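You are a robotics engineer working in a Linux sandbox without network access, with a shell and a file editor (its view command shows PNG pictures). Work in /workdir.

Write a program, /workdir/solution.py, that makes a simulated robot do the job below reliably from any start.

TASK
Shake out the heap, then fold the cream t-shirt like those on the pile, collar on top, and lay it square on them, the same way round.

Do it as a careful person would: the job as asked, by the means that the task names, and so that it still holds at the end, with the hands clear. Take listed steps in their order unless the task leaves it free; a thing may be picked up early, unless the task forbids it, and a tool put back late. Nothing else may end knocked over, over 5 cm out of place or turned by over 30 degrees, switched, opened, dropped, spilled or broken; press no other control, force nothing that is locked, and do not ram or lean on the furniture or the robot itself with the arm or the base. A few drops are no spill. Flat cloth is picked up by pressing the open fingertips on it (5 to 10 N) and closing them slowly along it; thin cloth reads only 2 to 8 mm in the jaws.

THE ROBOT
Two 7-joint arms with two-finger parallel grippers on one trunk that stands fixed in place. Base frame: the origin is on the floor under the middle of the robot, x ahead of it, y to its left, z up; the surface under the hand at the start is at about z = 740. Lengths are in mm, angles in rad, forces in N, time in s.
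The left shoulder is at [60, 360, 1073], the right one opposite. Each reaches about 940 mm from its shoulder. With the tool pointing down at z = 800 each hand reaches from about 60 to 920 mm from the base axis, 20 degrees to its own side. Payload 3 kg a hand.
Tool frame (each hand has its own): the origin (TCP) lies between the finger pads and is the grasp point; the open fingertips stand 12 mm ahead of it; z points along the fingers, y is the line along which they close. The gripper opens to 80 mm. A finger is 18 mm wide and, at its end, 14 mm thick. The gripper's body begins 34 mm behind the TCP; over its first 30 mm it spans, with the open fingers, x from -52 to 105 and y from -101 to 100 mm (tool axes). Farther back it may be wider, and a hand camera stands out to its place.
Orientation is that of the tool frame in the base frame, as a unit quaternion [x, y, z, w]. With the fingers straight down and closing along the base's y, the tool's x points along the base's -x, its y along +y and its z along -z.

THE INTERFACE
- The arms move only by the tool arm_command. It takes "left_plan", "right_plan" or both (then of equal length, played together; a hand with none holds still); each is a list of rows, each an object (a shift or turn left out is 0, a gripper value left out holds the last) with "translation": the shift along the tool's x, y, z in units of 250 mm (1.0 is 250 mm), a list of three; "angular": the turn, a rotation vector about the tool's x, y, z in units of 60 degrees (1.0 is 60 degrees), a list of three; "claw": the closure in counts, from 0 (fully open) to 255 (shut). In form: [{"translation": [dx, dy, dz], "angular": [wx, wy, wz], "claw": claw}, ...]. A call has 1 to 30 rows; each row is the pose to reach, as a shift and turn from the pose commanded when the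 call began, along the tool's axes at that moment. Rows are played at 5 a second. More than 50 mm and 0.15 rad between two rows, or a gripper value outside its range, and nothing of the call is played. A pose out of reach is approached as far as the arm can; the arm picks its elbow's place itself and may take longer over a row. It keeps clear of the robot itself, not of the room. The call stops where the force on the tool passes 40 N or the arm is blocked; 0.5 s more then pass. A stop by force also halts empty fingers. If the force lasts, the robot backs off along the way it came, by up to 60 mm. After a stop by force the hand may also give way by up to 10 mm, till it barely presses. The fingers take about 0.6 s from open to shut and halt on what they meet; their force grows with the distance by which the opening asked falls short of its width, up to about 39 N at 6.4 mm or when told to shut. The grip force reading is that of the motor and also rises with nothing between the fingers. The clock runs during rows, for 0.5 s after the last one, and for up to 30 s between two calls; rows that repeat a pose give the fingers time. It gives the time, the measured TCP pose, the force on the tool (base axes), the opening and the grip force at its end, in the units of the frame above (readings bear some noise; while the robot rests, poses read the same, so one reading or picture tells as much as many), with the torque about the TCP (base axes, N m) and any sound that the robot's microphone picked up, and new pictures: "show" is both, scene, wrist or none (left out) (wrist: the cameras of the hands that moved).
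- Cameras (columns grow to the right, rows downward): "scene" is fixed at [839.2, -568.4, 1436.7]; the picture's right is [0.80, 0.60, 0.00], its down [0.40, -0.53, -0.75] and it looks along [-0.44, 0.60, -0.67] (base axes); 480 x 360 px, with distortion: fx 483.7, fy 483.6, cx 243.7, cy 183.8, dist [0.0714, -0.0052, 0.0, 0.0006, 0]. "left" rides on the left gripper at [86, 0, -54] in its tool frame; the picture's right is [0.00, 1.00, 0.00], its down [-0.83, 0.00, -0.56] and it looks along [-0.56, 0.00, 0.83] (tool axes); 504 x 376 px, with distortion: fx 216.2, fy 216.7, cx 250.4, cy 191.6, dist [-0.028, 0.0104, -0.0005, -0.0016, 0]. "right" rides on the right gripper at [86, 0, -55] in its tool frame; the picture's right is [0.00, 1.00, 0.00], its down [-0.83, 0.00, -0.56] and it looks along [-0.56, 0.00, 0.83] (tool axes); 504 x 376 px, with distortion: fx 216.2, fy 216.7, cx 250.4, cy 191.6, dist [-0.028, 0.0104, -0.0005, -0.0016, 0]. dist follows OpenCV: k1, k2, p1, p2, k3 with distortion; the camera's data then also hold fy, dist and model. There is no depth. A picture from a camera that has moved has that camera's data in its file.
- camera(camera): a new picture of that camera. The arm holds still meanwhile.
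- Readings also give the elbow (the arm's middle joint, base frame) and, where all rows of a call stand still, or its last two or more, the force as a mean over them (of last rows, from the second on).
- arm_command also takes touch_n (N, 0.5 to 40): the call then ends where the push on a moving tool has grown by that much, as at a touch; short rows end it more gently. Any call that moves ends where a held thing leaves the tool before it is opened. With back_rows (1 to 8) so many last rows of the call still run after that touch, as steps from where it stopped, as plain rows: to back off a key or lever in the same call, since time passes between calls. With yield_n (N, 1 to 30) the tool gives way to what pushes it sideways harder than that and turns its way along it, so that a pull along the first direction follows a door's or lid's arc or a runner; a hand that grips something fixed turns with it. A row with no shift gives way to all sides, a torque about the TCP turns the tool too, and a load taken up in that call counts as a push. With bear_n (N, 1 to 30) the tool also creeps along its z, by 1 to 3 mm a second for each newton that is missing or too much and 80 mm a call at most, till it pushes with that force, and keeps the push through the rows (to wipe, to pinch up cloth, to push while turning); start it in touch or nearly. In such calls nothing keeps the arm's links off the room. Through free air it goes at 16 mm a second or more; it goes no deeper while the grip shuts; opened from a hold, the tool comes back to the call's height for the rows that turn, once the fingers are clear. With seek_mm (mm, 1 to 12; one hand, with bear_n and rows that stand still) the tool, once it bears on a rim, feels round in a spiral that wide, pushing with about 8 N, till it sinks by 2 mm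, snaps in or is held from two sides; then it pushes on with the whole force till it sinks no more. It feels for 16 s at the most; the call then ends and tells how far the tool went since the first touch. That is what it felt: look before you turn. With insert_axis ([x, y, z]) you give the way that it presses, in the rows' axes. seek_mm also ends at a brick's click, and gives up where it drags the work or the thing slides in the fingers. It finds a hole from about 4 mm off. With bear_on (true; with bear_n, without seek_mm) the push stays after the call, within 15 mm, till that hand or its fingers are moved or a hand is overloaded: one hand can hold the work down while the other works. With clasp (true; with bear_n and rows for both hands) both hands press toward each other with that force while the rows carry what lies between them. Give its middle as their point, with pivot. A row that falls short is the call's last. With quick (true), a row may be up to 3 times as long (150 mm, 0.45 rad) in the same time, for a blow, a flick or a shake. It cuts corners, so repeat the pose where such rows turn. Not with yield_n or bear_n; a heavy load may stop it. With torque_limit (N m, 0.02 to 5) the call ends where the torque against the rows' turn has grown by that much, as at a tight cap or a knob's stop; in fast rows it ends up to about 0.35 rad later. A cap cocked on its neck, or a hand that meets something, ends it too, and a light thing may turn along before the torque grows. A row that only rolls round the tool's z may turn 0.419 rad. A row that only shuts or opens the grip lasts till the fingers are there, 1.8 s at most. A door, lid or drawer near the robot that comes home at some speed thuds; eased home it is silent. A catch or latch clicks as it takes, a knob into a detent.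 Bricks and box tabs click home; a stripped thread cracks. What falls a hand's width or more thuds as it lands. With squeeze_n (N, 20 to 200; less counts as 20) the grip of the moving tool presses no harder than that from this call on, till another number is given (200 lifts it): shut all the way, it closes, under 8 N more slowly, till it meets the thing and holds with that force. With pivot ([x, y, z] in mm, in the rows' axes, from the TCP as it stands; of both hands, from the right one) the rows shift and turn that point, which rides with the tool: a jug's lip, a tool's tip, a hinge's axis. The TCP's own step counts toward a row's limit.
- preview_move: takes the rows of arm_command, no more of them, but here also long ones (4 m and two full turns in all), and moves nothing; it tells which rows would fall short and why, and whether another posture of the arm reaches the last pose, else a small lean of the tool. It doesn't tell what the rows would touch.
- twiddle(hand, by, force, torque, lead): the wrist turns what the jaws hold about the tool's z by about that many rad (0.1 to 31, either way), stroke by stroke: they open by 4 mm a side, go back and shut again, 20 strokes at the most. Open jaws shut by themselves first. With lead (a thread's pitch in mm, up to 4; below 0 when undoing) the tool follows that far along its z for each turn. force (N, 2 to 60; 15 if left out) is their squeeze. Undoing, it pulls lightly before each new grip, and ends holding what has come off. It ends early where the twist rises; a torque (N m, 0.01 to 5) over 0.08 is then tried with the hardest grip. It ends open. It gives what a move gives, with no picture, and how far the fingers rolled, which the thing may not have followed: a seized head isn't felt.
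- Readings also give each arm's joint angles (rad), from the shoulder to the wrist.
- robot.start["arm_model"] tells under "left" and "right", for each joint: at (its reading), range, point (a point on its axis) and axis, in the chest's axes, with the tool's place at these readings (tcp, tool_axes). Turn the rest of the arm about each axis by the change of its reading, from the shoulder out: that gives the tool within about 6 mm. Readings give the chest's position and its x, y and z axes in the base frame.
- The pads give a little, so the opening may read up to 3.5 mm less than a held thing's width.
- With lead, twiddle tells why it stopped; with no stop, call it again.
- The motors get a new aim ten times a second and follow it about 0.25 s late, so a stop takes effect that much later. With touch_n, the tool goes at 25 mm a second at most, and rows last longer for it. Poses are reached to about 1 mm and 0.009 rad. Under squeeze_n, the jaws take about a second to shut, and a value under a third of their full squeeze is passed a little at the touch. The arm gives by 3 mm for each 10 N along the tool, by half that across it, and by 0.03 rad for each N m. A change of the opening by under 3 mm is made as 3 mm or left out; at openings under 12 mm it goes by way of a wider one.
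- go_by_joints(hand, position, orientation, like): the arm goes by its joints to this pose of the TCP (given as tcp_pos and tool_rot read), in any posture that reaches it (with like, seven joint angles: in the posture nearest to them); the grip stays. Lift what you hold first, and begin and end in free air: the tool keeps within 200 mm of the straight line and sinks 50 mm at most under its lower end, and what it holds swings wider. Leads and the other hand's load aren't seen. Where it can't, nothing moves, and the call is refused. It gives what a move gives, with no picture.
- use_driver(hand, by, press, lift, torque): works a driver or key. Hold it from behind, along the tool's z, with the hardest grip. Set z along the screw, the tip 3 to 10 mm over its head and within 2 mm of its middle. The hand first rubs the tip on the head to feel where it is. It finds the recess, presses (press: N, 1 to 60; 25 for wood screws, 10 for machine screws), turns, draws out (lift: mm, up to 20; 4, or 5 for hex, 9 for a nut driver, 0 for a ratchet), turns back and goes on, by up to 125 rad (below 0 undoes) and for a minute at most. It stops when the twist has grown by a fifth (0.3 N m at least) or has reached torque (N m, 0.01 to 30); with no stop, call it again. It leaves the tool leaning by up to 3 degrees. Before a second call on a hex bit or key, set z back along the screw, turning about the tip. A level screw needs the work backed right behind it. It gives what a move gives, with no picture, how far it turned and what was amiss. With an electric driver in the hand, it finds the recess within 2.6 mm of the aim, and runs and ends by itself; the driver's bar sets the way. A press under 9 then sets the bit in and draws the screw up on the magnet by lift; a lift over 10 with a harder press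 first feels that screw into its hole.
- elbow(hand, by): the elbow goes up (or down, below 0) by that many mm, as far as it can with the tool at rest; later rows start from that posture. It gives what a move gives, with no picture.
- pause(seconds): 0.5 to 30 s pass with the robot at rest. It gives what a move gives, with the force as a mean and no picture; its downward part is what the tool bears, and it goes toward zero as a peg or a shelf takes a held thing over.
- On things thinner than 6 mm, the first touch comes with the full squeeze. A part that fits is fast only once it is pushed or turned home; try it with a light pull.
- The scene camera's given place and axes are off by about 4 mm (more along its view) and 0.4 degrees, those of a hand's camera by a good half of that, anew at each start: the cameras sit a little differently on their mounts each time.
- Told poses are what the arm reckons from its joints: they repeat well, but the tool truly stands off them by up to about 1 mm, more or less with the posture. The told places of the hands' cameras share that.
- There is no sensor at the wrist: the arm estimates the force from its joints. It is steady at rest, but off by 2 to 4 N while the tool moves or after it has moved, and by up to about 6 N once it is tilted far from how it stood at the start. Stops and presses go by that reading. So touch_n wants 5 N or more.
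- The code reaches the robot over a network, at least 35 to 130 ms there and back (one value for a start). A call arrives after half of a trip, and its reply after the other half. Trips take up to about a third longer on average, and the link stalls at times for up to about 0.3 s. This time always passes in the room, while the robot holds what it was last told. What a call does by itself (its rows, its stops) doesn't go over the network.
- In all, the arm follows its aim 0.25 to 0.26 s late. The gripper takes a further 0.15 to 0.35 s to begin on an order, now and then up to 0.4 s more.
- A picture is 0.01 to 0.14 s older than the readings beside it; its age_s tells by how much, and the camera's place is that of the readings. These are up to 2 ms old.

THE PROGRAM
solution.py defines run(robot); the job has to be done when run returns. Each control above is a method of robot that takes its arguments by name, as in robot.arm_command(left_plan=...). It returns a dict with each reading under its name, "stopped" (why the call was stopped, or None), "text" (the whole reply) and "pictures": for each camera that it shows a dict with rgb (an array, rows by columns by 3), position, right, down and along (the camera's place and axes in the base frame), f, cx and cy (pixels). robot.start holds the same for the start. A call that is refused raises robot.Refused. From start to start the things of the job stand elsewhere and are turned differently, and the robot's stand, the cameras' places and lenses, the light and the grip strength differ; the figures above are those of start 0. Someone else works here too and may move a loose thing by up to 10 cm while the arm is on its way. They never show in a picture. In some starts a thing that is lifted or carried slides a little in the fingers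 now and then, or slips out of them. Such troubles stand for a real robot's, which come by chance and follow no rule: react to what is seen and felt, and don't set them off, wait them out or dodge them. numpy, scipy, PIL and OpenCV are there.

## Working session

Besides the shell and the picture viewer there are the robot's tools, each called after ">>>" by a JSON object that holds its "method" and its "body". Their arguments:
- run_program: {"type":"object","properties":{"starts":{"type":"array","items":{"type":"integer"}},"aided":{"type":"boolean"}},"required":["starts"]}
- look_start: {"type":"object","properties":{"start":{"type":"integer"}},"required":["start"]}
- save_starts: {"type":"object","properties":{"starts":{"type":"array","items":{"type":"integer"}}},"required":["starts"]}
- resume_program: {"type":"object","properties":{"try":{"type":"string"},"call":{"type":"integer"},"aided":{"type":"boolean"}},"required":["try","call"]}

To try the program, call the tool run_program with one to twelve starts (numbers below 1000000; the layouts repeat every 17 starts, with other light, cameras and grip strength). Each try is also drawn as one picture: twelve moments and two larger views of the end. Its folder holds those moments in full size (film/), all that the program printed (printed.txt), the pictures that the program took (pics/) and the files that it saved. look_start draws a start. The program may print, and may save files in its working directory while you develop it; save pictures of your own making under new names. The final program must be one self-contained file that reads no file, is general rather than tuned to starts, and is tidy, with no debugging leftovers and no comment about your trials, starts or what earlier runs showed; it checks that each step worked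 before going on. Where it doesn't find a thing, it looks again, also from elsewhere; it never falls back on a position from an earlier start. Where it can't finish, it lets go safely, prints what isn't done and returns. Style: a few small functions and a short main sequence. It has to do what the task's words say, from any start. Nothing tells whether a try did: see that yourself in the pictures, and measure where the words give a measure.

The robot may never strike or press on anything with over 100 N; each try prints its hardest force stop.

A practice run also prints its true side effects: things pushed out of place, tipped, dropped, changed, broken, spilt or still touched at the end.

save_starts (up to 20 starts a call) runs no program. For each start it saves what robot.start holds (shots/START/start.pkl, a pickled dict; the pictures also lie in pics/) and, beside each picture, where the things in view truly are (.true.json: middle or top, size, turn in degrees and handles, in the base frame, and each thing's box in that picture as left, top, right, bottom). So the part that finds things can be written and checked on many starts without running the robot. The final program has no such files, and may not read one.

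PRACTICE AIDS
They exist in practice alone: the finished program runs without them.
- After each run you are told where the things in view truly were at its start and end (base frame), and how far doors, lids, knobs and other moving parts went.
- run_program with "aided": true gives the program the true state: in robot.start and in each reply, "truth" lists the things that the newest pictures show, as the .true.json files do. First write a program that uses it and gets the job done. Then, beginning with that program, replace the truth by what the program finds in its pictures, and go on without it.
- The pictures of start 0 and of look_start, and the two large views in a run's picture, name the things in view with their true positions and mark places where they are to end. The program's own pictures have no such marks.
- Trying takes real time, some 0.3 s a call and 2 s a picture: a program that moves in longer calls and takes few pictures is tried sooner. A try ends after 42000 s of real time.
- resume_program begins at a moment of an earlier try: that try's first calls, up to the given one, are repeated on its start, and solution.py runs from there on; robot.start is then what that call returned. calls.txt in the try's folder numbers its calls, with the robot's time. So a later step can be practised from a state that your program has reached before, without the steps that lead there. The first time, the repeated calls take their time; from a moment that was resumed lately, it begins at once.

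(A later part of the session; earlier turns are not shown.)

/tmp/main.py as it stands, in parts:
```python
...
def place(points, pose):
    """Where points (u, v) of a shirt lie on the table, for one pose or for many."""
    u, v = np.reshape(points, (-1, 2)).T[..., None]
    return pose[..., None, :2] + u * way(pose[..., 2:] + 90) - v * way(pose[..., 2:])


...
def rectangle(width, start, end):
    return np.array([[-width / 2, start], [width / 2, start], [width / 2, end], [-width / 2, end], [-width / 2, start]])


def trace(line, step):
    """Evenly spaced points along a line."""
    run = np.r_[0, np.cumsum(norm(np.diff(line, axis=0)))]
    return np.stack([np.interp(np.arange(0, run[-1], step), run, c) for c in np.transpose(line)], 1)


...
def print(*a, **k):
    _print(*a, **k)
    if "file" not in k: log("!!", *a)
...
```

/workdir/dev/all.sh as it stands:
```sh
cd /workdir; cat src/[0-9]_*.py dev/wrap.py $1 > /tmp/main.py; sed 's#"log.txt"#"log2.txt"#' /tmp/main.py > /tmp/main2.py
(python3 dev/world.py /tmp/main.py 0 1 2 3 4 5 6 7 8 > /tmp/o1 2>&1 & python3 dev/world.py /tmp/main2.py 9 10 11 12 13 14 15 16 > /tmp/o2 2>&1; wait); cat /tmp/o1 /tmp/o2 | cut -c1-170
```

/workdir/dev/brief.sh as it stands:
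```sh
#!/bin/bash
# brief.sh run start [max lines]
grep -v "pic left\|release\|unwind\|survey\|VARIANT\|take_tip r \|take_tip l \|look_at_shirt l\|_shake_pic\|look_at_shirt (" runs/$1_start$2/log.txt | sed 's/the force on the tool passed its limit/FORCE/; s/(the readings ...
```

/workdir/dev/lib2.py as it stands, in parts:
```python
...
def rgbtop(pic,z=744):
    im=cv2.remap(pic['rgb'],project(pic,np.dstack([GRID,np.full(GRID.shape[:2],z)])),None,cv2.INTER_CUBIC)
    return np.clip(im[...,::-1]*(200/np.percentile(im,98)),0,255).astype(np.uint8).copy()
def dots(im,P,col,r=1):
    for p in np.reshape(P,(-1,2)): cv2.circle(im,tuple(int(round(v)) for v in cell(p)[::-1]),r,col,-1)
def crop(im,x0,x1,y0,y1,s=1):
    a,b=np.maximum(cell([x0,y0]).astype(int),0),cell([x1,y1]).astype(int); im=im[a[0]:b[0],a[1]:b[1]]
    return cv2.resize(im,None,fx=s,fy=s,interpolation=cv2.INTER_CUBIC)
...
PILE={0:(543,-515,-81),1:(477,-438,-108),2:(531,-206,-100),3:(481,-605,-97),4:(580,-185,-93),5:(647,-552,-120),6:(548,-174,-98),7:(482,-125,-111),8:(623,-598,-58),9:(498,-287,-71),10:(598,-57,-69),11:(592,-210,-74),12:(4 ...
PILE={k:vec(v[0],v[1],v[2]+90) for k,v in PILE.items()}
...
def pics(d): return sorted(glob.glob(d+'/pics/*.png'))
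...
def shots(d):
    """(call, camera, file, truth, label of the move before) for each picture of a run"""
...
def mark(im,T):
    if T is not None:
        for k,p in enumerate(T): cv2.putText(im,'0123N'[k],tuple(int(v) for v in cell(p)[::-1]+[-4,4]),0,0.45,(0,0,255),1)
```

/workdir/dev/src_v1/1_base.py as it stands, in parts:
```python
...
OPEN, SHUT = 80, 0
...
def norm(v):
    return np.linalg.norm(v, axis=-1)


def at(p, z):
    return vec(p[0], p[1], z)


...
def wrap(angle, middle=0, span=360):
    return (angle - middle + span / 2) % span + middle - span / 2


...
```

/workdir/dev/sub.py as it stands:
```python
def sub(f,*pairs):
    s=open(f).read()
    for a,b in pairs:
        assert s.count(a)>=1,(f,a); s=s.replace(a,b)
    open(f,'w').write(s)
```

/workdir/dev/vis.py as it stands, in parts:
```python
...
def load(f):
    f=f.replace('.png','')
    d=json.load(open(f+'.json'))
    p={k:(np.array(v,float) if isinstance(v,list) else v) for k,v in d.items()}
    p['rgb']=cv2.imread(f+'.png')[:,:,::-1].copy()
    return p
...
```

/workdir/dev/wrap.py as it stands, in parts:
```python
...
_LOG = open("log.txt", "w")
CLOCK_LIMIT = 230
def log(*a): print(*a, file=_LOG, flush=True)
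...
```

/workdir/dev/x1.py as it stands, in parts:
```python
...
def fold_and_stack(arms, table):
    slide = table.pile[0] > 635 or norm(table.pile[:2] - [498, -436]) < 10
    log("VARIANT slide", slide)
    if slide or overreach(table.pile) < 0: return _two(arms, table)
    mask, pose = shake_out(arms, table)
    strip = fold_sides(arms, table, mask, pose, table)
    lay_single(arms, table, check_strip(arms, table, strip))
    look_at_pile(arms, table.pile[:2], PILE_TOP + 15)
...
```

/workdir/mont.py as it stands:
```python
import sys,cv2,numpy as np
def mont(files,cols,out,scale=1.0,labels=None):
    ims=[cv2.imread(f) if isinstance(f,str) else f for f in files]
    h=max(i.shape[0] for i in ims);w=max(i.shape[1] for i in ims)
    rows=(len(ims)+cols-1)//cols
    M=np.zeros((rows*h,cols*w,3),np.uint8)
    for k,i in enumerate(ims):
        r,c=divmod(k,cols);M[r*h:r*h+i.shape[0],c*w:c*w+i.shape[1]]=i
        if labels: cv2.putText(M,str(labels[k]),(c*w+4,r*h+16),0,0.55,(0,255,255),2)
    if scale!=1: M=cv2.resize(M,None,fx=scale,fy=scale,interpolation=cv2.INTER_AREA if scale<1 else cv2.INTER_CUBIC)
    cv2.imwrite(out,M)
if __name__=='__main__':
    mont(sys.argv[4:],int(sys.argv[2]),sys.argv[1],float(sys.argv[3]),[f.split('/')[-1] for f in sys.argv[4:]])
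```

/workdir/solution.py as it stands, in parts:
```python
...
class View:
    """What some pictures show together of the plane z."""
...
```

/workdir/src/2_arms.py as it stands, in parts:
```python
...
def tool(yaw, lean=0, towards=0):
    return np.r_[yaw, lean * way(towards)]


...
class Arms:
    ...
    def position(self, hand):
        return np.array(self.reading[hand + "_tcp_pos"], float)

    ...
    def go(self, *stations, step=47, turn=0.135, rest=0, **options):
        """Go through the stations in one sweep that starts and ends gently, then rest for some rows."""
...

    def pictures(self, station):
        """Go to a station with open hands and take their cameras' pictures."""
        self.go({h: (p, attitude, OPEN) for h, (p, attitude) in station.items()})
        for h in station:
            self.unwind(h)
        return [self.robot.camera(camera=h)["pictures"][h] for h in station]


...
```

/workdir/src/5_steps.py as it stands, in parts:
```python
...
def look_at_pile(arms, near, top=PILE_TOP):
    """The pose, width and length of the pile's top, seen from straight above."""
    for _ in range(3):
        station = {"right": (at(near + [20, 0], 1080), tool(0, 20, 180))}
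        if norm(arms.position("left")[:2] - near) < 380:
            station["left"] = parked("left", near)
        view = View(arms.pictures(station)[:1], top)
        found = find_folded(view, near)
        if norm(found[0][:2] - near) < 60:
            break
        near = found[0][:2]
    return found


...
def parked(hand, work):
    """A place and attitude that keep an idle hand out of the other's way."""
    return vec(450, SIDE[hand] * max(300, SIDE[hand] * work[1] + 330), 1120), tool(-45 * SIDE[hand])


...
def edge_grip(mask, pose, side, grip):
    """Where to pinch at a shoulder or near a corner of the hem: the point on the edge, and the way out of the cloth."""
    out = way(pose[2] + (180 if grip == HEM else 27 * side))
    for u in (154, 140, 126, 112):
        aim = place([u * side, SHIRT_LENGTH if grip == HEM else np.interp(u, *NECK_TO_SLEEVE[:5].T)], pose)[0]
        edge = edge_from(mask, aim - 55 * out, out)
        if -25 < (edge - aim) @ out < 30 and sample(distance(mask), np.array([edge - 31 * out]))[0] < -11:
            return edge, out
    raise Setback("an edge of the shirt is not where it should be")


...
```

```bash
cd /workdir; DIAG=1 bash dev/all.sh dev/x1.py; echo ======; TWICE=1 bash dev/all.sh dev/x1.py
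```

```text
start 0: 116s 57 calls
start 1: 115s 57 calls
start 2: 113s 57 calls
start 3: 129s 66 calls
start 4: 117s 58 calls
start 5: 147s 67 calls
start 6: 117s 58 calls
start 7: 117s 58 calls
  start 7 call 41 t=88 fold_sides: left joint4 margin 0.05 at [301. 237. 885.] q=[ 0.28 -0.37  0.35  2.99 -0.15  0.73  0.36]
start 8: 132s 66 calls
start 9: 115s 57 calls
start 10: 123s 58 calls
start 11: 115s 58 calls
start 12: 119s 58 calls
start 13: 114s 58 calls
start 14: 115s 57 calls
start 15: 118s 59 calls
  start 15 call 41 t=87 fold_sides: left joint4 margin 0.05 at [289. 251. 930.] q=[ 0.35 -0.57  0.18  2.98 -0.    0.96  0.32]
start 16: 140s 67 calls
  start 16 call 44 t=94 slide_pile: right joint4 margin 0.04 at [ 363. -294.  888.] q=[ 0.37 -0.34 -0.17  3.   -0.39  0.49 -0.32]
======
start 0: 139s 68 calls
Setback: an edge of the shirt is not where it should be
time limit of the harness
start 1: 232s 126 calls
  start 1 call 35 t=72 pictures: left joint1 margin 0.02 at [334.  87. 874.] q=[ 2.84  0.19 -1.93  2.82  0.49  0.3  -0.87]
Setback: an edge of the shirt is not where it should be
start 2: 189s 95 calls
Setback: an edge of the shirt is not where it should be
time limit of the harness
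start 3: 231s 127 calls
start 4: 138s 68 calls
Setback: an edge of the shirt is not where it should be
time limit of the harness
start 5: 233s 126 calls
Setback: an edge of the shirt is not where it should be
start 6: 193s 96 calls
Setback: an edge of the shirt is not where it should be
start 7: 185s 92 calls
  start 7 call 75 t=157 fold_sides: left joint4 margin 0.05 at [301. 237. 885.] q=[ 0.35 -0.37  0.25  2.98 -0.2   0.74  0.39]
Setback: an edge of the shirt is not where it should be
time limit of the harness
start 8: 231s 125 calls
start 9: 138s 68 calls
Setback: an edge of the shirt is not where it should be
start 10: 196s 92 calls
  start 10 open_up: WALL elbow [   2. -465. 1377.]
  start 10 pinch: WALL elbow [   2. -465. 1377.]
  start 10 take_tip/pinch: WALL elbow [   2. -465. 1377.]
start 11: 139s 70 calls
Setback: an edge of the shirt is not where it should be
time limit of the harness
start 12: 232s 125 calls
start 13: 138s 69 calls
Setback: an edge of the shirt is not where it should be
start 14: 188s 93 calls
start 15: 139s 69 calls
  start 15 call 51 t=108 fold_sides: left joint4 margin 0.05 at [289. 251. 930.] q=[ 0.35 -0.57  0.19  2.98 -0.    0.96  0.32]
start 16: 162s 78 calls
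  start 16 call 35 t=73 pictures: left joint1 margin 0.03 at [334.  89. 874.] q=[ 2.84  0.2  -1.92  2.83  0.51  0.3  -0.89]
  start 16 call 55 t=116 slide_pile: right joint4 margin 0.04 at [ 363. -294.  888.] q=[ 0.34 -0.34 -0.14  3.   -0.36  0.49 -0.34]
```

```bash
cd /workdir; tail -12 runs/023_start177/log.txt | cut -c1-220; ls runs/023_start177/pics | tail -5; python3 - <<'E'
exec(open('dev/lib2.py').read())
F=pics('runs/023_start177')
ims=[cv2.imread(f) for f in F[-6:]]
print(F[-6:])
mont([cv2.resize(i,(504,376)) for i in ims],3,'/tmp/a.png',1,[os.path.basename(f) for f in F[-6:]])
E
```

```text
   * find_box ([489.7, 120.9, -18.0], 227.7, 482.4)
   fill 0.8870612217194302
66 [143] lay_on_pile/pinch l [516, 199, 775] w51.2 g0 f2 r [465, 43, 775] w49.3 g0 f2 
67 [151] lay_on_pile/pinch l [516, 198, 756] w6.6 g16 f8 r [466, 44, 757] w6.4 g18 f6 
68 [156] lay_on_pile l [635, -104, 1061] w6.4 g15 f3 r [569, -260, 1061] w6.3 g18 f2 
69 [159] lay_on_pile l [420, -8, 816] w6.4 g16 f3 r [351, -164, 817] w6.3 g18 f1 
70 [160] lay_on_pile/release l [421, -8, 818] w31.5 g0 f3 r [352, -163, 818] w32.3 g0 f1 
71 [162] lay_on_pile/release l [421, -8, 888] w31.5 g0 f2 r [352, -163, 888] w32.3 g0 f1 
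72 [165] look_at_pile l [449, 300, 1120] w78.5 g0 f3 r [498, -126, 1080] w78.3 g0 f2 
73 pic right [[616, -107, 790], [535, -252, 795], [502, -135, 795], [532, -150, 789], [578, -170, 791], 825.0] ([480.0, -127.0, 771.0], -22.0) ([492.0, -123.0, 750.0], -24.0)
74 pic left ([480.0, -127.0, 771.0], -22.0) ([492.0, -123.0, 750.0], -24.0)
   * find_box ([484.5, -126.0, -24.9], 251.3, 244.2)
084_right.png
094_right.json
094_right.png
095_left.json
095_left.png
['runs/023_start177/pics/079_right.png', 'runs/023_start177/pics/080_left.png', 'runs/023_start177/pics/083_left.png', 'runs/023_start177/pics/084_right.png', 'runs/023_start177/pics/094_right.png', 'runs/023_start177/pics/095_left.png']
```

View /tmp/a.png

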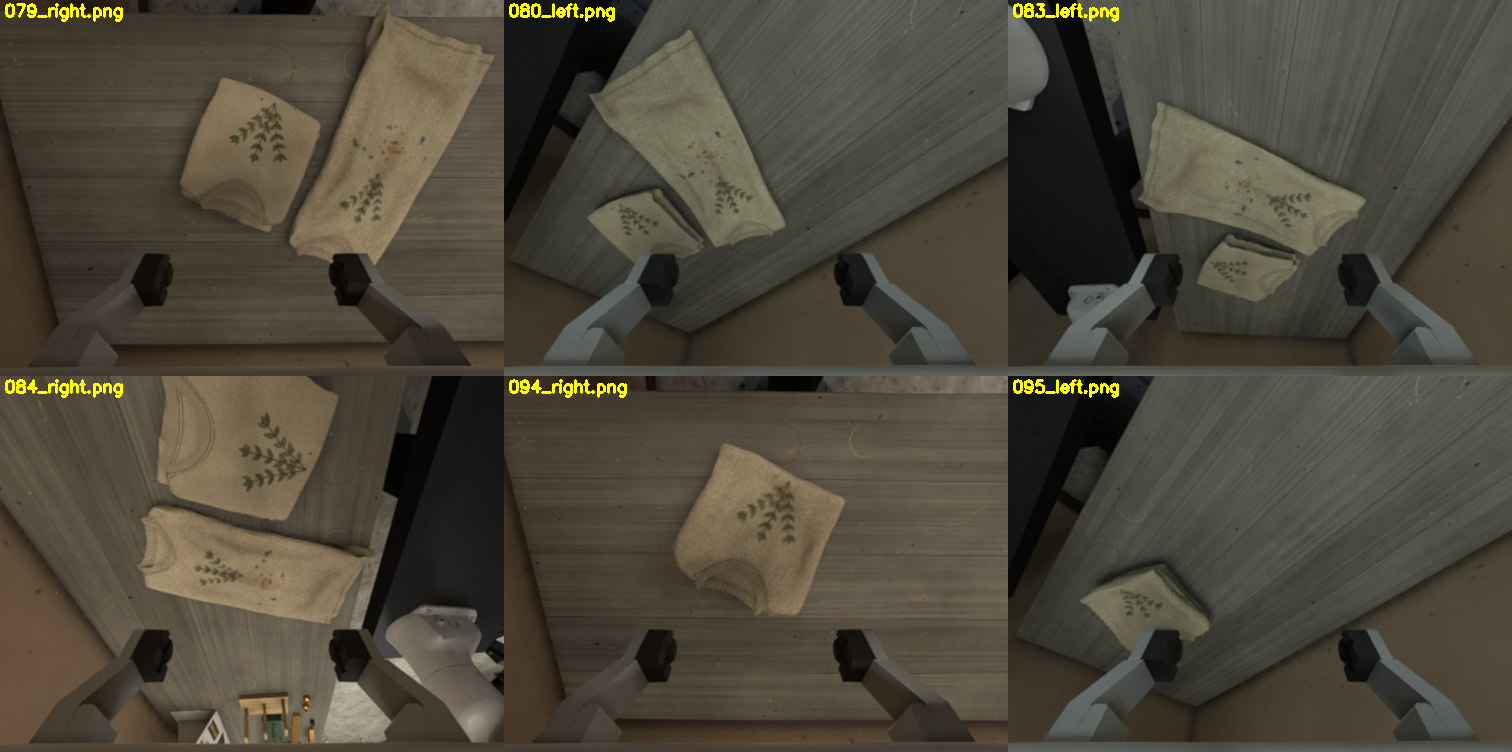

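```bash
cd /workdir; python3 - <<'E'
exec(open('dev/sub.py').read())
sub('src/2_arms.py' if 'def pictures' in open('src/2_arms.py').read() else 'src/1_base.py',
('''    def pictures(self, station):
        """Go to a station with open hands and take their cameras' pictures."""
        self.go({h: (p, attitude, OPEN) for h, (p, attitude) in station.items()})
''','''    def pictures(self, station, **idle):
        """Go to a station with open hands and take their cameras' pictures; an idle hand may move meanwhile."""
        self.go({h: (p, attitude, OPEN) for h, (p, attitude) in {**station, **idle}.items()})
'''))
sub('src/5_steps.py',('''        station = {"right": (at(near + [20, 0], 1080), tool(0, 20, 180))}
        if norm(arms.position("left")[:2] - near) < 380:
            station["left"] = parked("left", near)
        view = View(arms.pictures(station)[:1], top)
''','''        idle = {"left": parked("left", near)} if norm(arms.position("left")[:2] - near) < 380 else {}
        view = View(arms.pictures({"right": (at(near + [20, 0], 1080), tool(0, 20, 180))}, **idle), top)
'''),("if -25 < (edge - aim) @ out < 30","if -30 < (edge - aim) @ out < 30"))
sub('dev/wrap.py',("CLOCK_LIMIT = 230","CLOCK_LIMIT = 185"))
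sub('dev/x1.py',('''    log("VARIANT slide", slide)
''','''    global DRAG
    DRAG = 50 if min(norm(table.pile[:2] - np.array([(477,-438),(647,-552),(491,-555),(482,-125),(419,-190),(623,-598)]))) < 15 else 4
    log("VARIANT slide", slide, "drag", DRAG)
'''))
E
bash dev/all.sh dev/x1.py | head -30; cat src/[0-9]_*.py dev/wrap.py dev/x1.py > solution.py
```

```text
start 0: 119s 58 calls
start 1: 117s 58 calls
  start 1 call 35 t=72 pictures: left joint1 margin 0.02 at [334.  87. 874.] q=[ 2.84  0.19 -1.93  2.82  0.49  0.3  -0.87]
start 2: 117s 58 calls
start 3: 134s 68 calls
start 4: 117s 56 calls
start 5: 150s 67 calls
start 6: 121s 59 calls
start 7: 117s 56 calls
  start 7 call 41 t=89 fold_sides: left joint4 margin 0.05 at [301. 237. 885.] q=[ 0.36 -0.37  0.25  2.98 -0.2   0.74  0.4 ]
start 8: 137s 68 calls
  start 8 call 41 t=83 spread: left stretched 710 at [ 877.  -51. 1243.]
start 9: 117s 57 calls
start 10: 123s 56 calls
start 11: 118s 58 calls
start 12: 121s 59 calls
start 13: 117s 57 calls
start 14: 118s 57 calls
start 15: 119s 57 calls
  start 15 call 41 t=87 fold_sides: left joint4 margin 0.05 at [289. 251. 930.] q=[ 0.4  -0.57  0.13  2.98 -0.04  0.96  0.35]
start 16: 142s 67 calls
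  start 16 call 35 t=73 pictures: left joint1 margin 0.03 at [334.  89. 874.] q=[ 2.84  0.2  -1.92  2.83  0.51  0.3  -0.89]
  start 16 call 45 t=95 slide_pile: right joint4 margin 0.04 at [ 363. -294.  888.] q=[ 0.33 -0.34 -0.12  3.   -0.35  0.49 -0.34]
```

>>> {"method": "run_program", "body": {"starts": [204,205,206,207,209,211,212,214,216,217,218,220], "aided": true}}

```text
start 204: the program ran to its end; ended at 136 s after 61 calls; force stops 0; side effects: none; picture: runs/025_start204/film.png
truly, at the start (base frame, mm): cream t-shirt middle [598.0, -162.0, 773.0], its own corners (two of the hem, then the upper outer ends) [[569.0, -204.0, 775.0], [561.0, -180.0, 741.0], [608.0, -122.0, 741.0], [614.0, -281.0, 751.0]], the middle of its top edge [661.0, -173.0, 742.0], 17% lying open; folded cream t-shirt middle [543.0, -515.0, 771.0], turned -81.0 degrees; small blue lily panel middle [594.0, 285.0, 800.0], turned -90.0 degrees; small red jug panel middle [664.0, 313.0, 800.0], turned -90.0 degrees; folded cream t-shirt middle [555.0, -504.0, 750.0], turned -84.0 degrees
truly, at the end (base frame, mm): cream t-shirt middle [575.0, -512.0, 806.0], its own corners (two of the hem, then the upper outer ends) [[638.0, -403.0, 779.0], [617.0, -542.0, 786.0], [670.0, -526.0, 780.0], [678.0, -445.0, 762.0]], the middle of its top edge [650.0, -482.0, 789.0], 19% lying open; folded cream t-shirt middle [543.0, -515.0, 771.0], turned -81.0 degrees; folded cream t-shirt middle [555.0, -504.0, 750.0], turned -84.0 degrees

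start 205: the program ran to its end; ended at 150 s after 61 calls; force stops 0; side effects: none; picture: runs/025_start205/film.png
truly, at the start (base frame, mm): cream t-shirt middle [592.0, -62.0, 773.0], its own corners (two of the hem, then the upper outer ends) [[581.0, -112.0, 775.0], [565.0, -93.0, 741.0], [587.0, -22.0, 741.0], [651.0, -167.0, 751.0]], the middle of its top edge [654.0, -49.0, 742.0], 18% lying open; small blue lily panel middle [494.0, 385.0, 800.0], turned -90.0 degrees; small red jug panel middle [564.0, 413.0, 800.0], turned -90.0 degrees; folded cream t-shirt middle [477.0, -438.0, 771.0], turned -108.0 degrees; folded cream t-shirt middle [487.0, -437.0, 750.0], turned -111.0 degrees
truly, at the end (base frame, mm): cream t-shirt middle [497.0, -447.0, 804.0], its own corners (two of the hem, then the upper outer ends) [[614.0, -398.0, 776.0], [506.0, -508.0, 783.0], [588.0, -524.0, 761.0], [614.0, -442.0, 772.0]], the middle of its top edge [574.0, -449.0, 791.0], 23% lying open; folded cream t-shirt middle [477.0, -438.0, 771.0], turned -108.0 degrees; folded cream t-shirt middle [487.0, -437.0, 750.0], turned -111.0 degrees

start 206: the program ran to its end; ended at 187 s after 93 calls; force stops 0; side effects: smock is still touched; picture: runs/025_start206/film.png
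truly, at the start (base frame, mm): cream t-shirt middle [604.0, 213.0, 773.0], its own corners (two of the hem, then the upper outer ends) [[599.0, 162.0, 775.0], [580.0, 179.0, 741.0], [594.0, 252.0, 741.0], [675.0, 116.0, 751.0]], the middle of its top edge [664.0, 233.0, 742.0], 17% lying open; small green olive panel middle [474.0, 657.0, 800.0], turned -90.0 degrees; small blue lily panel middle [544.0, 685.0, 800.0], turned -90.0 degrees; folded cream t-shirt middle [531.0, -206.0, 771.0], turned -100.0 degrees; brass finial nut middle [384.0, 660.0, 754.0], turned 90.0 degrees; small red jug panel middle [614.0, 713.0, 800.0], turned -90.0 degrees; folded cream t-shirt middle [540.0, -210.0, 750.0], turned -102.0 degrees; brass finial nut middle [384.0, 725.0, 754.0], turned 90.0 degrees
truly, at the end (base frame, mm): cream t-shirt middle [609.0, 133.0, 745.0], its own corners (two of the hem, then the upper outer ends) [[350.0, 276.0, 759.0], [376.0, -61.0, 752.0], [742.0, -27.0, 747.0], [681.0, 277.0, 741.0]], the middle of its top edge [830.0, 162.0, 742.0], 91% lying open; folded cream t-shirt middle [531.0, -206.0, 771.0], turned -100.0 degrees; folded cream t-shirt middle [540.0, -210.0, 750.0], turned -102.0 degrees
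Setback: a hand does not hold the shirt
Setback: a hand does not hold the shirt
Setback: a hand does not hold the shirt
time limit of the harness

start 207: the program ran to its end; ended at 188 s after 91 calls; force stops 2, the hardest at 57 N; side effects: smock pile is still touched; picture: runs/025_start207/film.png
truly, at the start (base frame, mm): cream t-shirt middle [589.0, -283.0, 773.0], its own corners (two of the hem, then the upper outer ends) [[555.0, -322.0, 775.0], [550.0, -297.0, 741.0], [604.0, -245.0, 741.0], [590.0, -403.0, 751.0]], the middle of its top edge [649.0, -301.0, 742.0], 17% lying open; folded cream t-shirt middle [481.0, -605.0, 771.0], turned -97.0 degrees; small green olive panel middle [474.0, 207.0, 800.0], turned -90.0 degrees; folded cream t-shirt middle [491.0, -608.0, 750.0], turned -99.0 degrees; small blue lily panel middle [544.0, 235.0, 800.0], turned -90.0 degrees; small red jug panel middle [614.0, 263.0, 800.0], turned -90.0 degrees
truly, at the end (base frame, mm): cream t-shirt middle [663.0, -247.0, 751.0], its own corners (two of the hem, then the upper outer ends) [[425.0, -207.0, 742.0], [584.0, -491.0, 742.0], [779.0, -411.0, 754.0], [664.0, -12.0, 741.0]], the middle of its top edge [674.0, -204.0, 742.0], 56% lying open; folded cream t-shirt middle [491.0, -608.0, 750.0], turned -99.0 degrees; folded cream t-shirt middle [481.0, -605.0, 771.0], turned -97.0 degrees
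Setback: a move ended early: stopped in row 3 (left hand): the force on the tool passed its limit at 51 N (the readings are from after the stop); the commanded pose is now the measured one
Setback: a move ended early: stopped in row 11 (right hand): the force on the tool passed its limit at 57 N (the readings are from after the stop); the commanded pose is now the measured one
time limit of the harness

start 209: the program ran to its end; ended at 186 s after 87 calls; force stops 0; side effects: smock is still touched; picture: runs/025_start209/film.png
truly, at the start (base frame, mm): cream t-shirt middle [598.0, -161.0, 773.0], its own corners (two of the hem, then the upper outer ends) [[583.0, -211.0, 775.0], [568.0, -191.0, 741.0], [595.0, -121.0, 741.0], [650.0, -269.0, 751.0]], the middle of its top edge [660.0, -152.0, 742.0], 18% lying open; small green olive panel middle [474.0, 307.0, 800.0], turned -90.0 degrees; small blue lily panel middle [544.0, 335.0, 800.0], turned -90.0 degrees; brass finial nut middle [384.0, 310.0, 754.0], turned 90.0 degrees; folded cream t-shirt middle [647.0, -552.0, 771.0], turned -120.0 degrees; small red jug panel middle [614.0, 363.0, 800.0], turned -90.0 degrees; folded cream t-shirt middle [657.0, -549.0, 750.0], turned -123.0 degrees; brass finial nut middle [384.0, 375.0, 754.0], turned 90.0 degrees
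truly, at the end (base frame, mm): cream t-shirt middle [550.0, -107.0, 767.0], its own corners (two of the hem, then the upper outer ends) [[619.0, 31.0, 746.0], [567.0, -17.0, 753.0], [560.0, -158.0, 792.0], [560.0, 7.0, 771.0]], the middle of its top edge [453.0, -145.0, 746.0], 20% lying open; small green olive panel middle [474.0, 307.0, 800.0], turned -90.0 degrees; brass finial nut middle [384.0, 310.0, 754.0], turned 90.0 degrees; small red jug panel middle [614.0, 363.0, 800.0], turned -90.0 degrees; brass finial nut middle [384.0, 375.0, 754.0], turned 90.0 degrees
Setback: a hand does not hold the shirt
time limit of the harness

start 211: the program ran to its end; ended at 173 s after 72 calls; force stops 0; side effects: none; picture: runs/025_start211/film.png
truly, at the start (base frame, mm): cream t-shirt middle [585.0, 279.0, 773.0], its own corners (two of the hem, then the upper outer ends) [[545.0, 246.0, 775.0], [544.0, 271.0, 741.0], [605.0, 314.0, 741.0], [567.0, 160.0, 751.0]], the middle of its top edge [642.0, 251.0, 742.0], 18% lying open; folded cream t-shirt middle [482.0, -125.0, 771.0], turned -111.0 degrees; folded cream t-shirt middle [492.0, -123.0, 750.0], turned -114.0 degrees; small green olive panel middle [424.0, 707.0, 800.0], turned -90.0 degrees; small blue lily panel middle [494.0, 735.0, 800.0], turned -90.0 degrees; brass finial nut middle [334.0, 710.0, 754.0], turned 90.0 degrees
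truly, at the end (base frame, mm): cream t-shirt middle [475.0, -137.0, 793.0], its own corners (two of the hem, then the upper outer ends) [[616.0, -107.0, 787.0], [544.0, -263.0, 789.0], [524.0, -162.0, 787.0], [532.0, -140.0, 789.0]], the middle of its top edge [589.0, -185.0, 786.0], 30% lying open; folded cream t-shirt middle [482.0, -126.0, 771.0], turned -111.0 degrees; folded cream t-shirt middle [492.0, -123.0, 750.0], turned -114.0 degrees

start 212: the program ran to its end; ended at 185 s after 90 calls; force stops 0; side effects: smock is still touched; picture: runs/025_start212/film.png
truly, at the start (base frame, mm): cream t-shirt middle [591.0, -298.0, 773.0], its own corners (two of the hem, then the upper outer ends) [[575.0, -347.0, 775.0], [561.0, -327.0, 741.0], [589.0, -257.0, 741.0], [640.0, -407.0, 751.0]], the middle of its top edge [654.0, -291.0, 742.0], 17% lying open; folded cream t-shirt middle [623.0, -598.0, 771.0], turned -58.0 degrees; folded cream t-shirt middle [628.0, -589.0, 750.0], turned -61.0 degrees; small green olive panel middle [524.0, 157.0, 800.0], turned -90.0 degrees; brass finial nut middle [434.0, 160.0, 754.0], turned 90.0 degrees; small blue lily panel middle [594.0, 185.0, 800.0], turned -90.0 degrees; brass finial nut middle [434.0, 225.0, 754.0], turned 90.0 degrees
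truly, at the end (base frame, mm): cream t-shirt middle [543.0, -187.0, 1085.0], its own corners (two of the hem, then the upper outer ends) [[588.0, -145.0, 828.0], [572.0, -118.0, 1004.0], [559.0, -181.0, 1396.0], [522.0, -233.0, 872.0]], the middle of its top edge [612.0, -214.0, 1133.0], 9% lying open; folded cream t-shirt middle [623.0, -598.0, 771.0], turned -58.0 degrees; folded cream t-shirt middle [628.0, -589.0, 750.0], turned -61.0 degrees
Setback: a hand does not hold the shirt
Setback: a hand does not hold the shirt
time limit of the harness

start 214: the program ran to its end; ended at 188 s after 89 calls; force stops 0; side effects: smock is still touched; picture: runs/025_start214/film.png
truly, at the start (base frame, mm): cream t-shirt middle [544.0, 329.0, 773.0], its own corners (two of the hem, then the upper outer ends) [[525.0, 281.0, 775.0], [512.0, 303.0, 741.0], [544.0, 370.0, 741.0], [586.0, 217.0, 751.0]], the middle of its top edge [607.0, 333.0, 742.0], 18% lying open; folded cream t-shirt middle [598.0, -57.0, 771.0], turned -69.0 degrees; small green olive panel middle [424.0, 707.0, 800.0], turned -90.0 degrees; folded cream t-shirt middle [606.0, -46.0, 750.0], turned -71.0 degrees; small blue lily panel middle [494.0, 735.0, 800.0], turned -90.0 degrees; small red jug panel middle [564.0, 763.0, 800.0], turned -90.0 degrees; brass finial nut middle [334.0, 710.0, 754.0], turned 90.0 degrees; brass finial nut middle [334.0, 775.0, 754.0], turned 90.0 degrees
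truly, at the end (base frame, mm): cream t-shirt middle [518.0, 311.0, 811.0], its own corners (two of the hem, then the upper outer ends) [[539.0, 428.0, 1060.0], [549.0, 464.0, 759.0], [479.0, 212.0, 741.0], [542.0, 287.0, 747.0]], the middle of its top edge [556.0, 203.0, 741.0], 19% lying open; folded cream t-shirt middle [606.0, -46.0, 750.0], turned -71.0 degrees; folded cream t-shirt middle [598.0, -57.0, 771.0], turned -69.0 degrees
Setback: an edge of the shirt is not where it should be
time limit of the harness

start 216: the program ran to its end; ended at 168 s after 83 calls; force stops 0; side effects: none; picture: runs/025_start216/film.png
truly, at the start (base frame, mm): cream t-shirt middle [595.0, -132.0, 773.0], its own corners (two of the hem, then the upper outer ends) [[564.0, -174.0, 775.0], [557.0, -150.0, 741.0], [606.0, -93.0, 741.0], [607.0, -252.0, 751.0]], the middle of its top edge [657.0, -145.0, 742.0], 18% lying open; folded cream t-shirt middle [491.0, -555.0, 771.0], turned -112.0 degrees; folded cream t-shirt middle [501.0, -552.0, 750.0], turned -114.0 degrees; small green olive panel middle [424.0, 357.0, 800.0], turned -90.0 degrees; small blue lily panel middle [494.0, 385.0, 800.0], turned -90.0 degrees; small red jug panel middle [564.0, 413.0, 800.0], turned -90.0 degrees; brass finial nut middle [334.0, 360.0, 754.0], turned 90.0 degrees
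truly, at the end (base frame, mm): cream t-shirt middle [511.0, 28.0, 747.0], its own corners (two of the hem, then the upper outer ends) [[255.0, -11.0, 743.0], [303.0, -131.0, 742.0], [602.0, 88.0, 744.0], [643.0, 24.0, 746.0]], the middle of its top edge [712.0, 113.0, 742.0], 57% lying open; small green olive panel middle [424.0, 357.0, 800.0], turned -90.0 degrees; small blue lily panel middle [494.0, 385.0, 800.0], turned -90.0 degrees; small red jug panel middle [564.0, 413.0, 800.0], turned -90.0 degrees; brass finial nut middle [334.0, 360.0, 754.0], turned 90.0 degrees
Setback: a hand does not hold the shirt
Setback: a hand does not hold the shirt
Setback: an edge of the shirt is not where it should be
Setback: an edge of the shirt is not where it should be
Not done: the shirt is not folded onto the pile.

start 217: the program ran to its end; ended at 164 s after 71 calls; force stops 0; side effects: none; picture: runs/025_start217/film.png
truly, at the start (base frame, mm): cream t-shirt middle [559.0, 141.0, 773.0], its own corners (two of the hem, then the upper outer ends) [[535.0, 96.0, 775.0], [524.0, 118.0, 741.0], [564.0, 181.0, 741.0], [588.0, 25.0, 751.0]], the middle of its top edge [622.0, 137.0, 742.0], 18% lying open; small green olive panel middle [424.0, 557.0, 800.0], turned -90.0 degrees; small blue lily panel middle [494.0, 585.0, 800.0], turned -90.0 degrees; folded cream t-shirt middle [419.0, -190.0, 771.0], turned -108.0 degrees; small red jug panel middle [564.0, 613.0, 800.0], turned -90.0 degrees; folded cream t-shirt middle [429.0, -190.0, 750.0], turned -110.0 degrees; brass finial nut middle [334.0, 560.0, 754.0], turned 90.0 degrees; brass finial nut middle [334.0, 625.0, 754.0], turned 90.0 degrees
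truly, at the end (base frame, mm): cream t-shirt middle [408.0, -186.0, 793.0], its own corners (two of the hem, then the upper outer ends) [[526.0, -144.0, 799.0], [477.0, -323.0, 784.0], [467.0, -193.0, 794.0], [472.0, -171.0, 796.0]], the middle of its top edge [519.0, -231.0, 783.0], 32% lying open; folded cream t-shirt middle [419.0, -190.0, 771.0], turned -108.0 degrees; folded cream t-shirt middle [429.0, -190.0, 750.0], turned -110.0 degrees

start 218: the program ran to its end; ended at 137 s after 60 calls; force stops 0; side effects: none; picture: runs/025_start218/film.png
truly, at the start (base frame, mm): cream t-shirt middle [547.0, 103.0, 773.0], its own corners (two of the hem, then the upper outer ends) [[536.0, 53.0, 775.0], [520.0, 72.0, 741.0], [541.0, 143.0, 741.0], [607.0, -1.0, 751.0]], the middle of its top edge [608.0, 117.0, 742.0], 17% lying open; small green olive panel middle [424.0, 557.0, 800.0], turned -90.0 degrees; folded cream t-shirt middle [545.0, -327.0, 771.0], turned -78.0 degrees; small blue lily panel middle [494.0, 585.0, 800.0], turned -90.0 degrees; folded cream t-shirt middle [555.0, -315.0, 750.0], turned -80.0 degrees; small red jug panel middle [564.0, 613.0, 800.0], turned -90.0 degrees
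truly, at the end (base frame, mm): cream t-shirt middle [538.0, -333.0, 794.0], its own corners (two of the hem, then the upper outer ends) [[626.0, -228.0, 788.0], [662.0, -408.0, 783.0], [614.0, -331.0, 790.0], [577.0, -295.0, 787.0]], the middle of its top edge [657.0, -288.0, 782.0], 32% lying open; folded cream t-shirt middle [544.0, -328.0, 771.0], turned -78.0 degrees; folded cream t-shirt middle [555.0, -315.0, 750.0], turned -81.0 degrees

start 220: the program ran to its end; ended at 160 s after 70 calls; force stops 0; side effects: none; picture: runs/025_start220/film.png
truly, at the start (base frame, mm): cream t-shirt middle [524.0, -61.0, 773.0], its own corners (two of the hem, then the upper outer ends) [[492.0, -101.0, 775.0], [486.0, -77.0, 741.0], [537.0, -23.0, 741.0], [531.0, -181.0, 751.0]], the middle of its top edge [586.0, -77.0, 742.0], 18% lying open; folded cream t-shirt middle [498.0, -436.0, 771.0], turned -104.0 degrees; folded cream t-shirt middle [508.0, -437.0, 750.0], turned -107.0 degrees; small green olive panel middle [424.0, 357.0, 800.0], turned -90.0 degrees; small blue lily panel middle [494.0, 385.0, 800.0], turned -90.0 degrees; small red jug panel middle [564.0, 413.0, 800.0], turned -90.0 degrees
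truly, at the end (base frame, mm): cream t-shirt middle [504.0, -432.0, 793.0], its own corners (two of the hem, then the upper outer ends) [[598.0, -341.0, 760.0], [563.0, -559.0, 794.0], [559.0, -467.0, 796.0], [615.0, -373.0, 786.0]], the middle of its top edge [615.0, -464.0, 780.0], 32% lying open; folded cream t-shirt middle [493.0, -437.0, 771.0], turned -100.0 degrees; small green olive panel middle [424.0, 357.0, 800.0], turned -90.0 degrees; folded cream t-shirt middle [504.0, -442.0, 750.0], turned -102.0 degrees; small blue lily panel middle [494.0, 385.0, 800.0], turned -90.0 degrees; small red jug panel middle [564.0, 413.0, 800.0], turned -90.0 degrees; brass finial nut middle [334.0, 360.0, 754.0], turned 90.0 degrees; brass finial nut middle [334.0, 425.0, 754.0], turned 90.0 degrees
```

```bash
cd /workdir; python3 - <<'E'
exec(open('dev/lib2.py').read())
ims=[];labs=[]
for n in (204,205,211,217,218,220):
    d=f'runs/025_start{n}'; S=shots(d)
    s=S[-1]; im=rgbtop(load(s['file']),800); p=PILE[n%17]
    dots(im,place(trace(rectangle(215,-122,122),6),p),(0,0,255),0); mark(im,s['truth'])
    ims.append(crop(im,p[0]-200,p[0]+200,p[1]-200,p[1]+200,2.2)); labs.append(str(n))
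mont(ims,3,'/tmp/a.png',1,labs)
E
```

```text
(no output)
```

View /tmp/a.png

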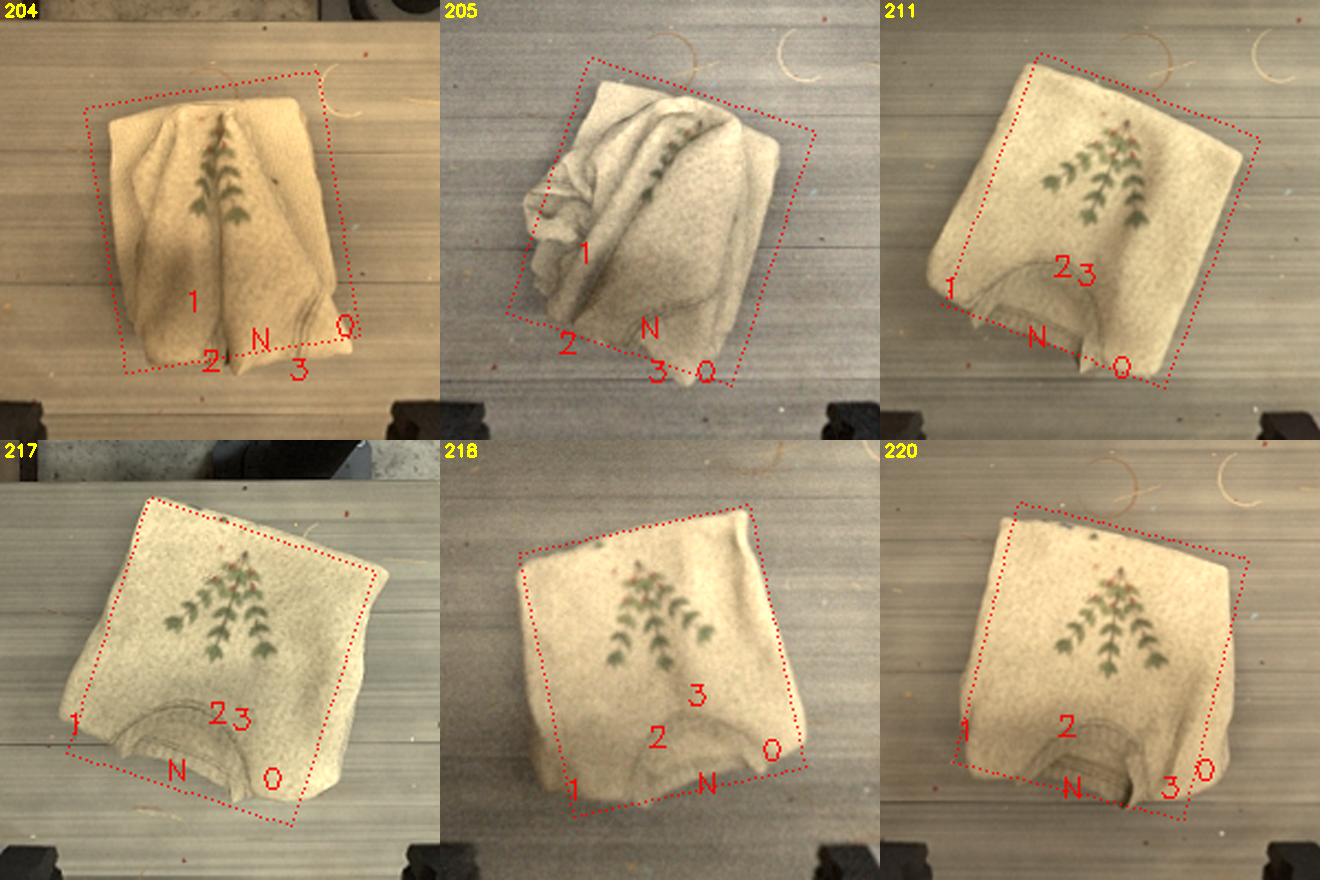

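```bash
cd /workdir; for n in 206 216; do echo == $n; bash dev/brief.sh 025 $n; done
```

```text
== 206
3 pic right [[599,162,775],[580,179,741],[594,252,741],[675,116,751],[664,233,742],832.0]
5 pic right [[599,162,775],[580,179,741],[594,252,741],[675,116,751],[664,233,742],832.0] ([531.0,-206.0,771.0],-10.0) ([540.0,-210.0,750.0],-12.0)
   * find_box ([530.5,-204.2,-9.5],203.5,227.9)
8 pic right [[599,162,775],[580,179,741],[594,252,741],[675,116,751],[664,233,742],832.0]
   * find_hem ([974.3,349.2,9.3],21.3)
   * find_collar ([554.2,131.9,225.3],12.4)
   * find_tip ([685.5,136.8],129.7)
9 [10] open_up r [451,-301,1121] w80.1 g0 f2 
11 [19] take_tip/pinch l [684,140,756] w4.4 g26 f1 
12 [25] open_up/shake_by_tip l [546,86,1400] w3.9 g26 f1 r [450,-300,1120] w80.1 g0 f2 
14 pic scene [[531,-6,1049],[531,127,883],[603,82,943],[551,83,1393],[541,57,1180],1421.0]
15 [30] open_up/shake_by_tip l [529,285,1070] w3.9 g26 f1 
16 [33] open_up/shake_by_tip r [563,-92,1041] w80.1 g0 f1 
17 pic right [[457,178,741],[519,136,741],[606,96,741],[532,283,1062],[498,234,851],1089.0]
   * find_tip ([603.3,98.2],131.9)
19 [39] take_tip/pinch r [601,102,755] w4.6 g10 f3 
   * plan_stretch [744.0,119.8,-5.0]
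20 [42] open_up/lay_stretched l [483,348,1171] w3.9 g26 f1 r [448,-60,1169] w4.1 g26 f2 
21 [45] open_up/lay_stretched l [488,402,1169] w3.9 g26 f4 r [442,-114,1170] w4.1 g26 f5 
23 pic scene [[412,293,841],[403,-16,854],[443,-111,1159],[489,400,1161],[472,160,1096],1190.0]
24 [50] open_up/lay_stretched l [766,357,778] w3.9 g26 f1 r [726,-118,778] w4.1 g25 f2 
29 pic right [[404,293,752],[398,-32,743],[736,-121,743],[784,359,741],[661,141,742],768.0]
   * find_hem ([880.6,109.7,-2.4],3.0)
31 [61] spread/pinch l [425,282,755] w2.6 g6 f9 r [416,-24,755] w2.6 g12 f7 
   * plan_flat [824.0,143.8,5.0]
32 [66] spread l [651,287,1281] w2.6 g6 f1 r [680,-25,1279] w2.6 g12 f2 
34 pic scene [[649,301,1263],[681,-30,1266],[728,-30,879],[732,333,889],[733,168,806],1284.0]
35 [74] spread l [355,259,771] w2.4 g5 f2 r [380,-52,772] w2.4 g13 f2 
42 pic right [[341,276,749],[377,-66,746],[724,-50,746],[673,279,741],[829,161,742],773.0]
   * find_flat ([833.6,148.8,5.3],4.9)
44 [88] spread/pinch l [763,294,755] w2.4 g10 f7 r [793,-6,758] w0.0 g20 f6 
!! Setback: a hand does not hold the shirt
49 pic right [[342,275,751],[380,-67,746],[724,-50,746],[672,279,741],[828,160,742],772.0]
   * find_hem ([834.6,147.0,5.2],2.0)
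51 [100] spread/pinch l [367,260,757] w2.7 g11 f4 r [393,-47,755] w2.0 g9 f10 
   * plan_flat [824.0,143.8,5.0]
52 [104] spread l [652,287,1282] w2.6 g10 f1 r [678,-25,1280] w2.0 g9 f3 
54 pic scene [[650,299,1270],[672,-34,1270],[714,-28,881],[693,307,884],[737,163,805],1284.0]
55 [112] spread l [356,261,771] w2.6 g11 f3 r [381,-52,773] w2.0 g9 f1 
60 pic right [[342,274,752],[368,-68,749],[729,-35,746],[673,273,741],[828,151,742],764.0]
   * find_flat ([841.8,156.9,6.5],4.7)
62 [123] spread/pinch l [758,293,756] w2.6 g12 f6 r [793,5,758] w0.0 g3 f6 
!! Setback: a hand does not hold the shirt
67 pic right [[342,274,752],[369,-68,749],[729,-35,746],[672,274,741],[825,153,742],764.0]
   * find_hem ([830.0,140.4,4.1],1.9)
69 [134] spread/pinch l [363,260,755] w2.6 g17 f13 r [386,-45,755] w2.0 g10 f14 
   * plan_flat [824.0,143.8,5.0]
70 [138] spread l [654,284,1279] w2.6 g17 f1 r [679,-25,1279] w2.0 g10 f1 
72 pic scene [[653,295,1272],[674,-35,1266],[723,-19,877],[728,288,891],[726,156,796],1285.0]
73 [147] spread l [351,257,774] w2.6 g17 f1 r [382,-53,772] w2.0 g10 f1 
80 pic right [[335,270,748],[376,-71,746],[737,-38,746],[692,279,741],[826,165,742],765.0]
   * find_flat ([840.0,175.0,9.2],5.0)
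82 [163] spread/pinch l [752,309,755] w2.6 g10 f6 r [806,20,764] w0.0 g21 f0 
!! Setback: a hand does not hold the shirt
87 pic right [[339,275,748],[380,-69,746],[738,-38,746],[689,280,741],[827,168,742],765.0]
   * find_hem ([833.9,156.9,6.2],2.0)
89 [174] spread/pinch l [360,260,755] w3.1 g10 f9 r [396,-45,754] w2.0 g8 f9 
   * plan_flat [824.0,143.8,5.0]
90 [179] spread l [652,285,1281] w3.1 g10 f1 r [679,-23,1280] w2.0 g8 f2 
92 pic scene [[651,296,1263],[672,-28,1262],[730,-11,879],[681,303,883],[731,168,802],1285.0]
93 [187] spread l [353,260,772] w3.1 g10 f2 r [381,-52,772] w2.0 g8 f2 
!! time limit of the harness
== 216
3 pic right [[564,-174,775],[557,-150,741],[606,-93,741],[607,-252,751],[657,-145,742],832.0]
5 pic right [[564,-174,775],[557,-150,741],[606,-93,741],[607,-252,751],[657,-145,742],832.0] ([491.0,-555.0,771.0],-22.0) ([501.0,-552.0,750.0],-24.0
   * find_box ([484.5,-552.6,-22.6],202.5,224.2)
8 pic right [[564,-174,775],[557,-150,741],[606,-93,741],[607,-252,751],[657,-145,742],832.0]
   * find_hem ([998.8,-115.8,-9.3],21.3)
   * find_collar ([510.2,-183.0,195.3],12.8)
   * find_tip ([622.1,-241.4],104.5)
9 [11] open_up r [451,-573,1119] w80.0 g0 f1 
11 [19] take_tip/pinch l [619,-238,757] w3.9 g37 f4 
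12 [25] open_up/shake_by_tip l [543,24,1400] w3.8 g37 f4 r [451,-334,1120] w80.0 g0 f1 
14 pic scene [[549,-64,1057],[513,86,888],[567,10,934],[549,21,1395],[599,-31,1186],1421.0]
15 [31] open_up/shake_by_tip l [528,224,1069] w3.6 g37 f3 
16 [33] open_up/shake_by_tip r [564,-153,1040] w80.0 g0 f2 
17 pic right [[500,67,781],[499,82,741],[569,25,741],[531,222,1062],[581,191,849],1086.0]
   * find_tip ([560.4,15.5],124.0)
19 [39] take_tip/pinch r [559,18,755] w4.5 g13 f4 
   * plan_stretch [726.0,-72.6,5.0]
20 [43] open_up/lay_stretched l [429,107,1169] w3.6 g37 f3 r [465,-299,1171] w3.6 g37 f1 
21 [46] open_up/lay_stretched l [425,161,1170] w3.6 g37 f6 r [469,-355,1170] w3.6 g37 f5 
23 pic scene [[371,41,848],[410,-262,859],[469,-348,1157],[426,159,1162],[451,-81,1091],1192.0]
24 [51] open_up/lay_stretched l [704,166,775] w3.6 g37 f1 r [748,-312,776] w3.6 g37 f2 
29 pic right [[374,39,745],[412,-281,742],[753,-302,748],[718,165,742],[647,-70,742],771.0]
   * find_hem ([855.7,-58.9,7.9],3.3)
!! Setback: a hand does not hold the shirt
36 pic right [[381,38,745],[421,-282,742],[753,-302,748],[718,165,742],[647,-70,742],771.0]
   * find_hem ([862.6,-64.0,6.9],4.0)
38 [73] spread/pinch l [401,35,755] w3.4 g14 f8 r [432,-271,757] w1.7 g37 f7 
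   * plan_flat [766.0,11.4,25.0]
39 [77] spread l [556,88,1280] w3.2 g13 f3 r [687,-197,1282] w1.7 g37 f1 
41 pic scene [[552,94,1273],[683,-205,1265],[640,-234,883],[498,85,895],[554,-40,807],1287.0]
42 [87] spread l [287,-41,772] w3.2 g13 f2 r [418,-324,771] w1.7 g37 f1 
48 pic right [[263,-34,752],[420,-339,746],[746,-195,746],[568,96,741],[757,42,742],773.0]
   * find_flat ([763.5,39.5,28.4],4.5)
50 [101] spread/pinch l [636,136,755] w2.5 g20 f7 r [778,-120,755] w2.3 g24 f8 
   * plan_flat [766.0,11.4,25.0]
51 [106] spread l [271,-58,1234] w2.3 g19 f1 r [397,-325,1235] w2.3 g25 f1 
53 pic scene [[191,-84,801],[347,-370,799],[396,-390,1139],[311,-29,1135],[367,-177,1188],1239.0]
54 [113] spread l [642,118,772] w2.3 g19 f3 r [769,-151,774] w2.3 g24 f2 
59 pic right [[246,-43,746],[394,-353,746],[714,-216,746],[572,111,741],[739,6,742],764.0]
   * find_flat ([754.1,7.9,25.9],3.2)
61 [131] fold_sides/pinch l [668,78,755] w4.2 g37 f8 r [296,-102,755] w4.2 g14 f8 
62 [135] fold_sides l [671,119,1151] w4.2 g37 f2 r [280,-23,1152] w4.2 g14 f1 
63 [140] fold_sides l [652,179,770] w4.2 g37 f1 r [258,36,770] w4.2 g15 f1 
68 pic right [[255,-11,743],[303,-131,742],[602,88,744],[643,24,746],[712,113,742],764.0]
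   * find_box ([494.1,15.7,20.3],224.5,488.2)
   fill 0.9308436761083122
69 [148] lay_single l [449,346,1120] w79.0 g0 f1 
71 [154] lay_single/pinch r [494,16,761] w0.0 g28 f2 
!! Setback: a hand does not hold the shirt
76 pic right [[255,-11,743],[303,-131,742],[602,88,744],[643,24,746],[712,113,742],764.0]
   * find_hem ([688.2,174.5,23.1],10.0)
   * find_collar ([472.7,-89.5,267.1],4.5)
!! Setback: an edge of the shirt is not where it should be
81 pic right [[255,-11,743],[303,-131,742],[602,88,744],[643,24,746],[712,113,742],764.0]
   * find_hem ([688.8,171.8,22.7],9.9)
   * find_collar ([471.2,-89.7,266.8],4.5)
!! Setback: an edge of the shirt is not where it should be
!! Not done: the shirt is not folded onto the pile.
```

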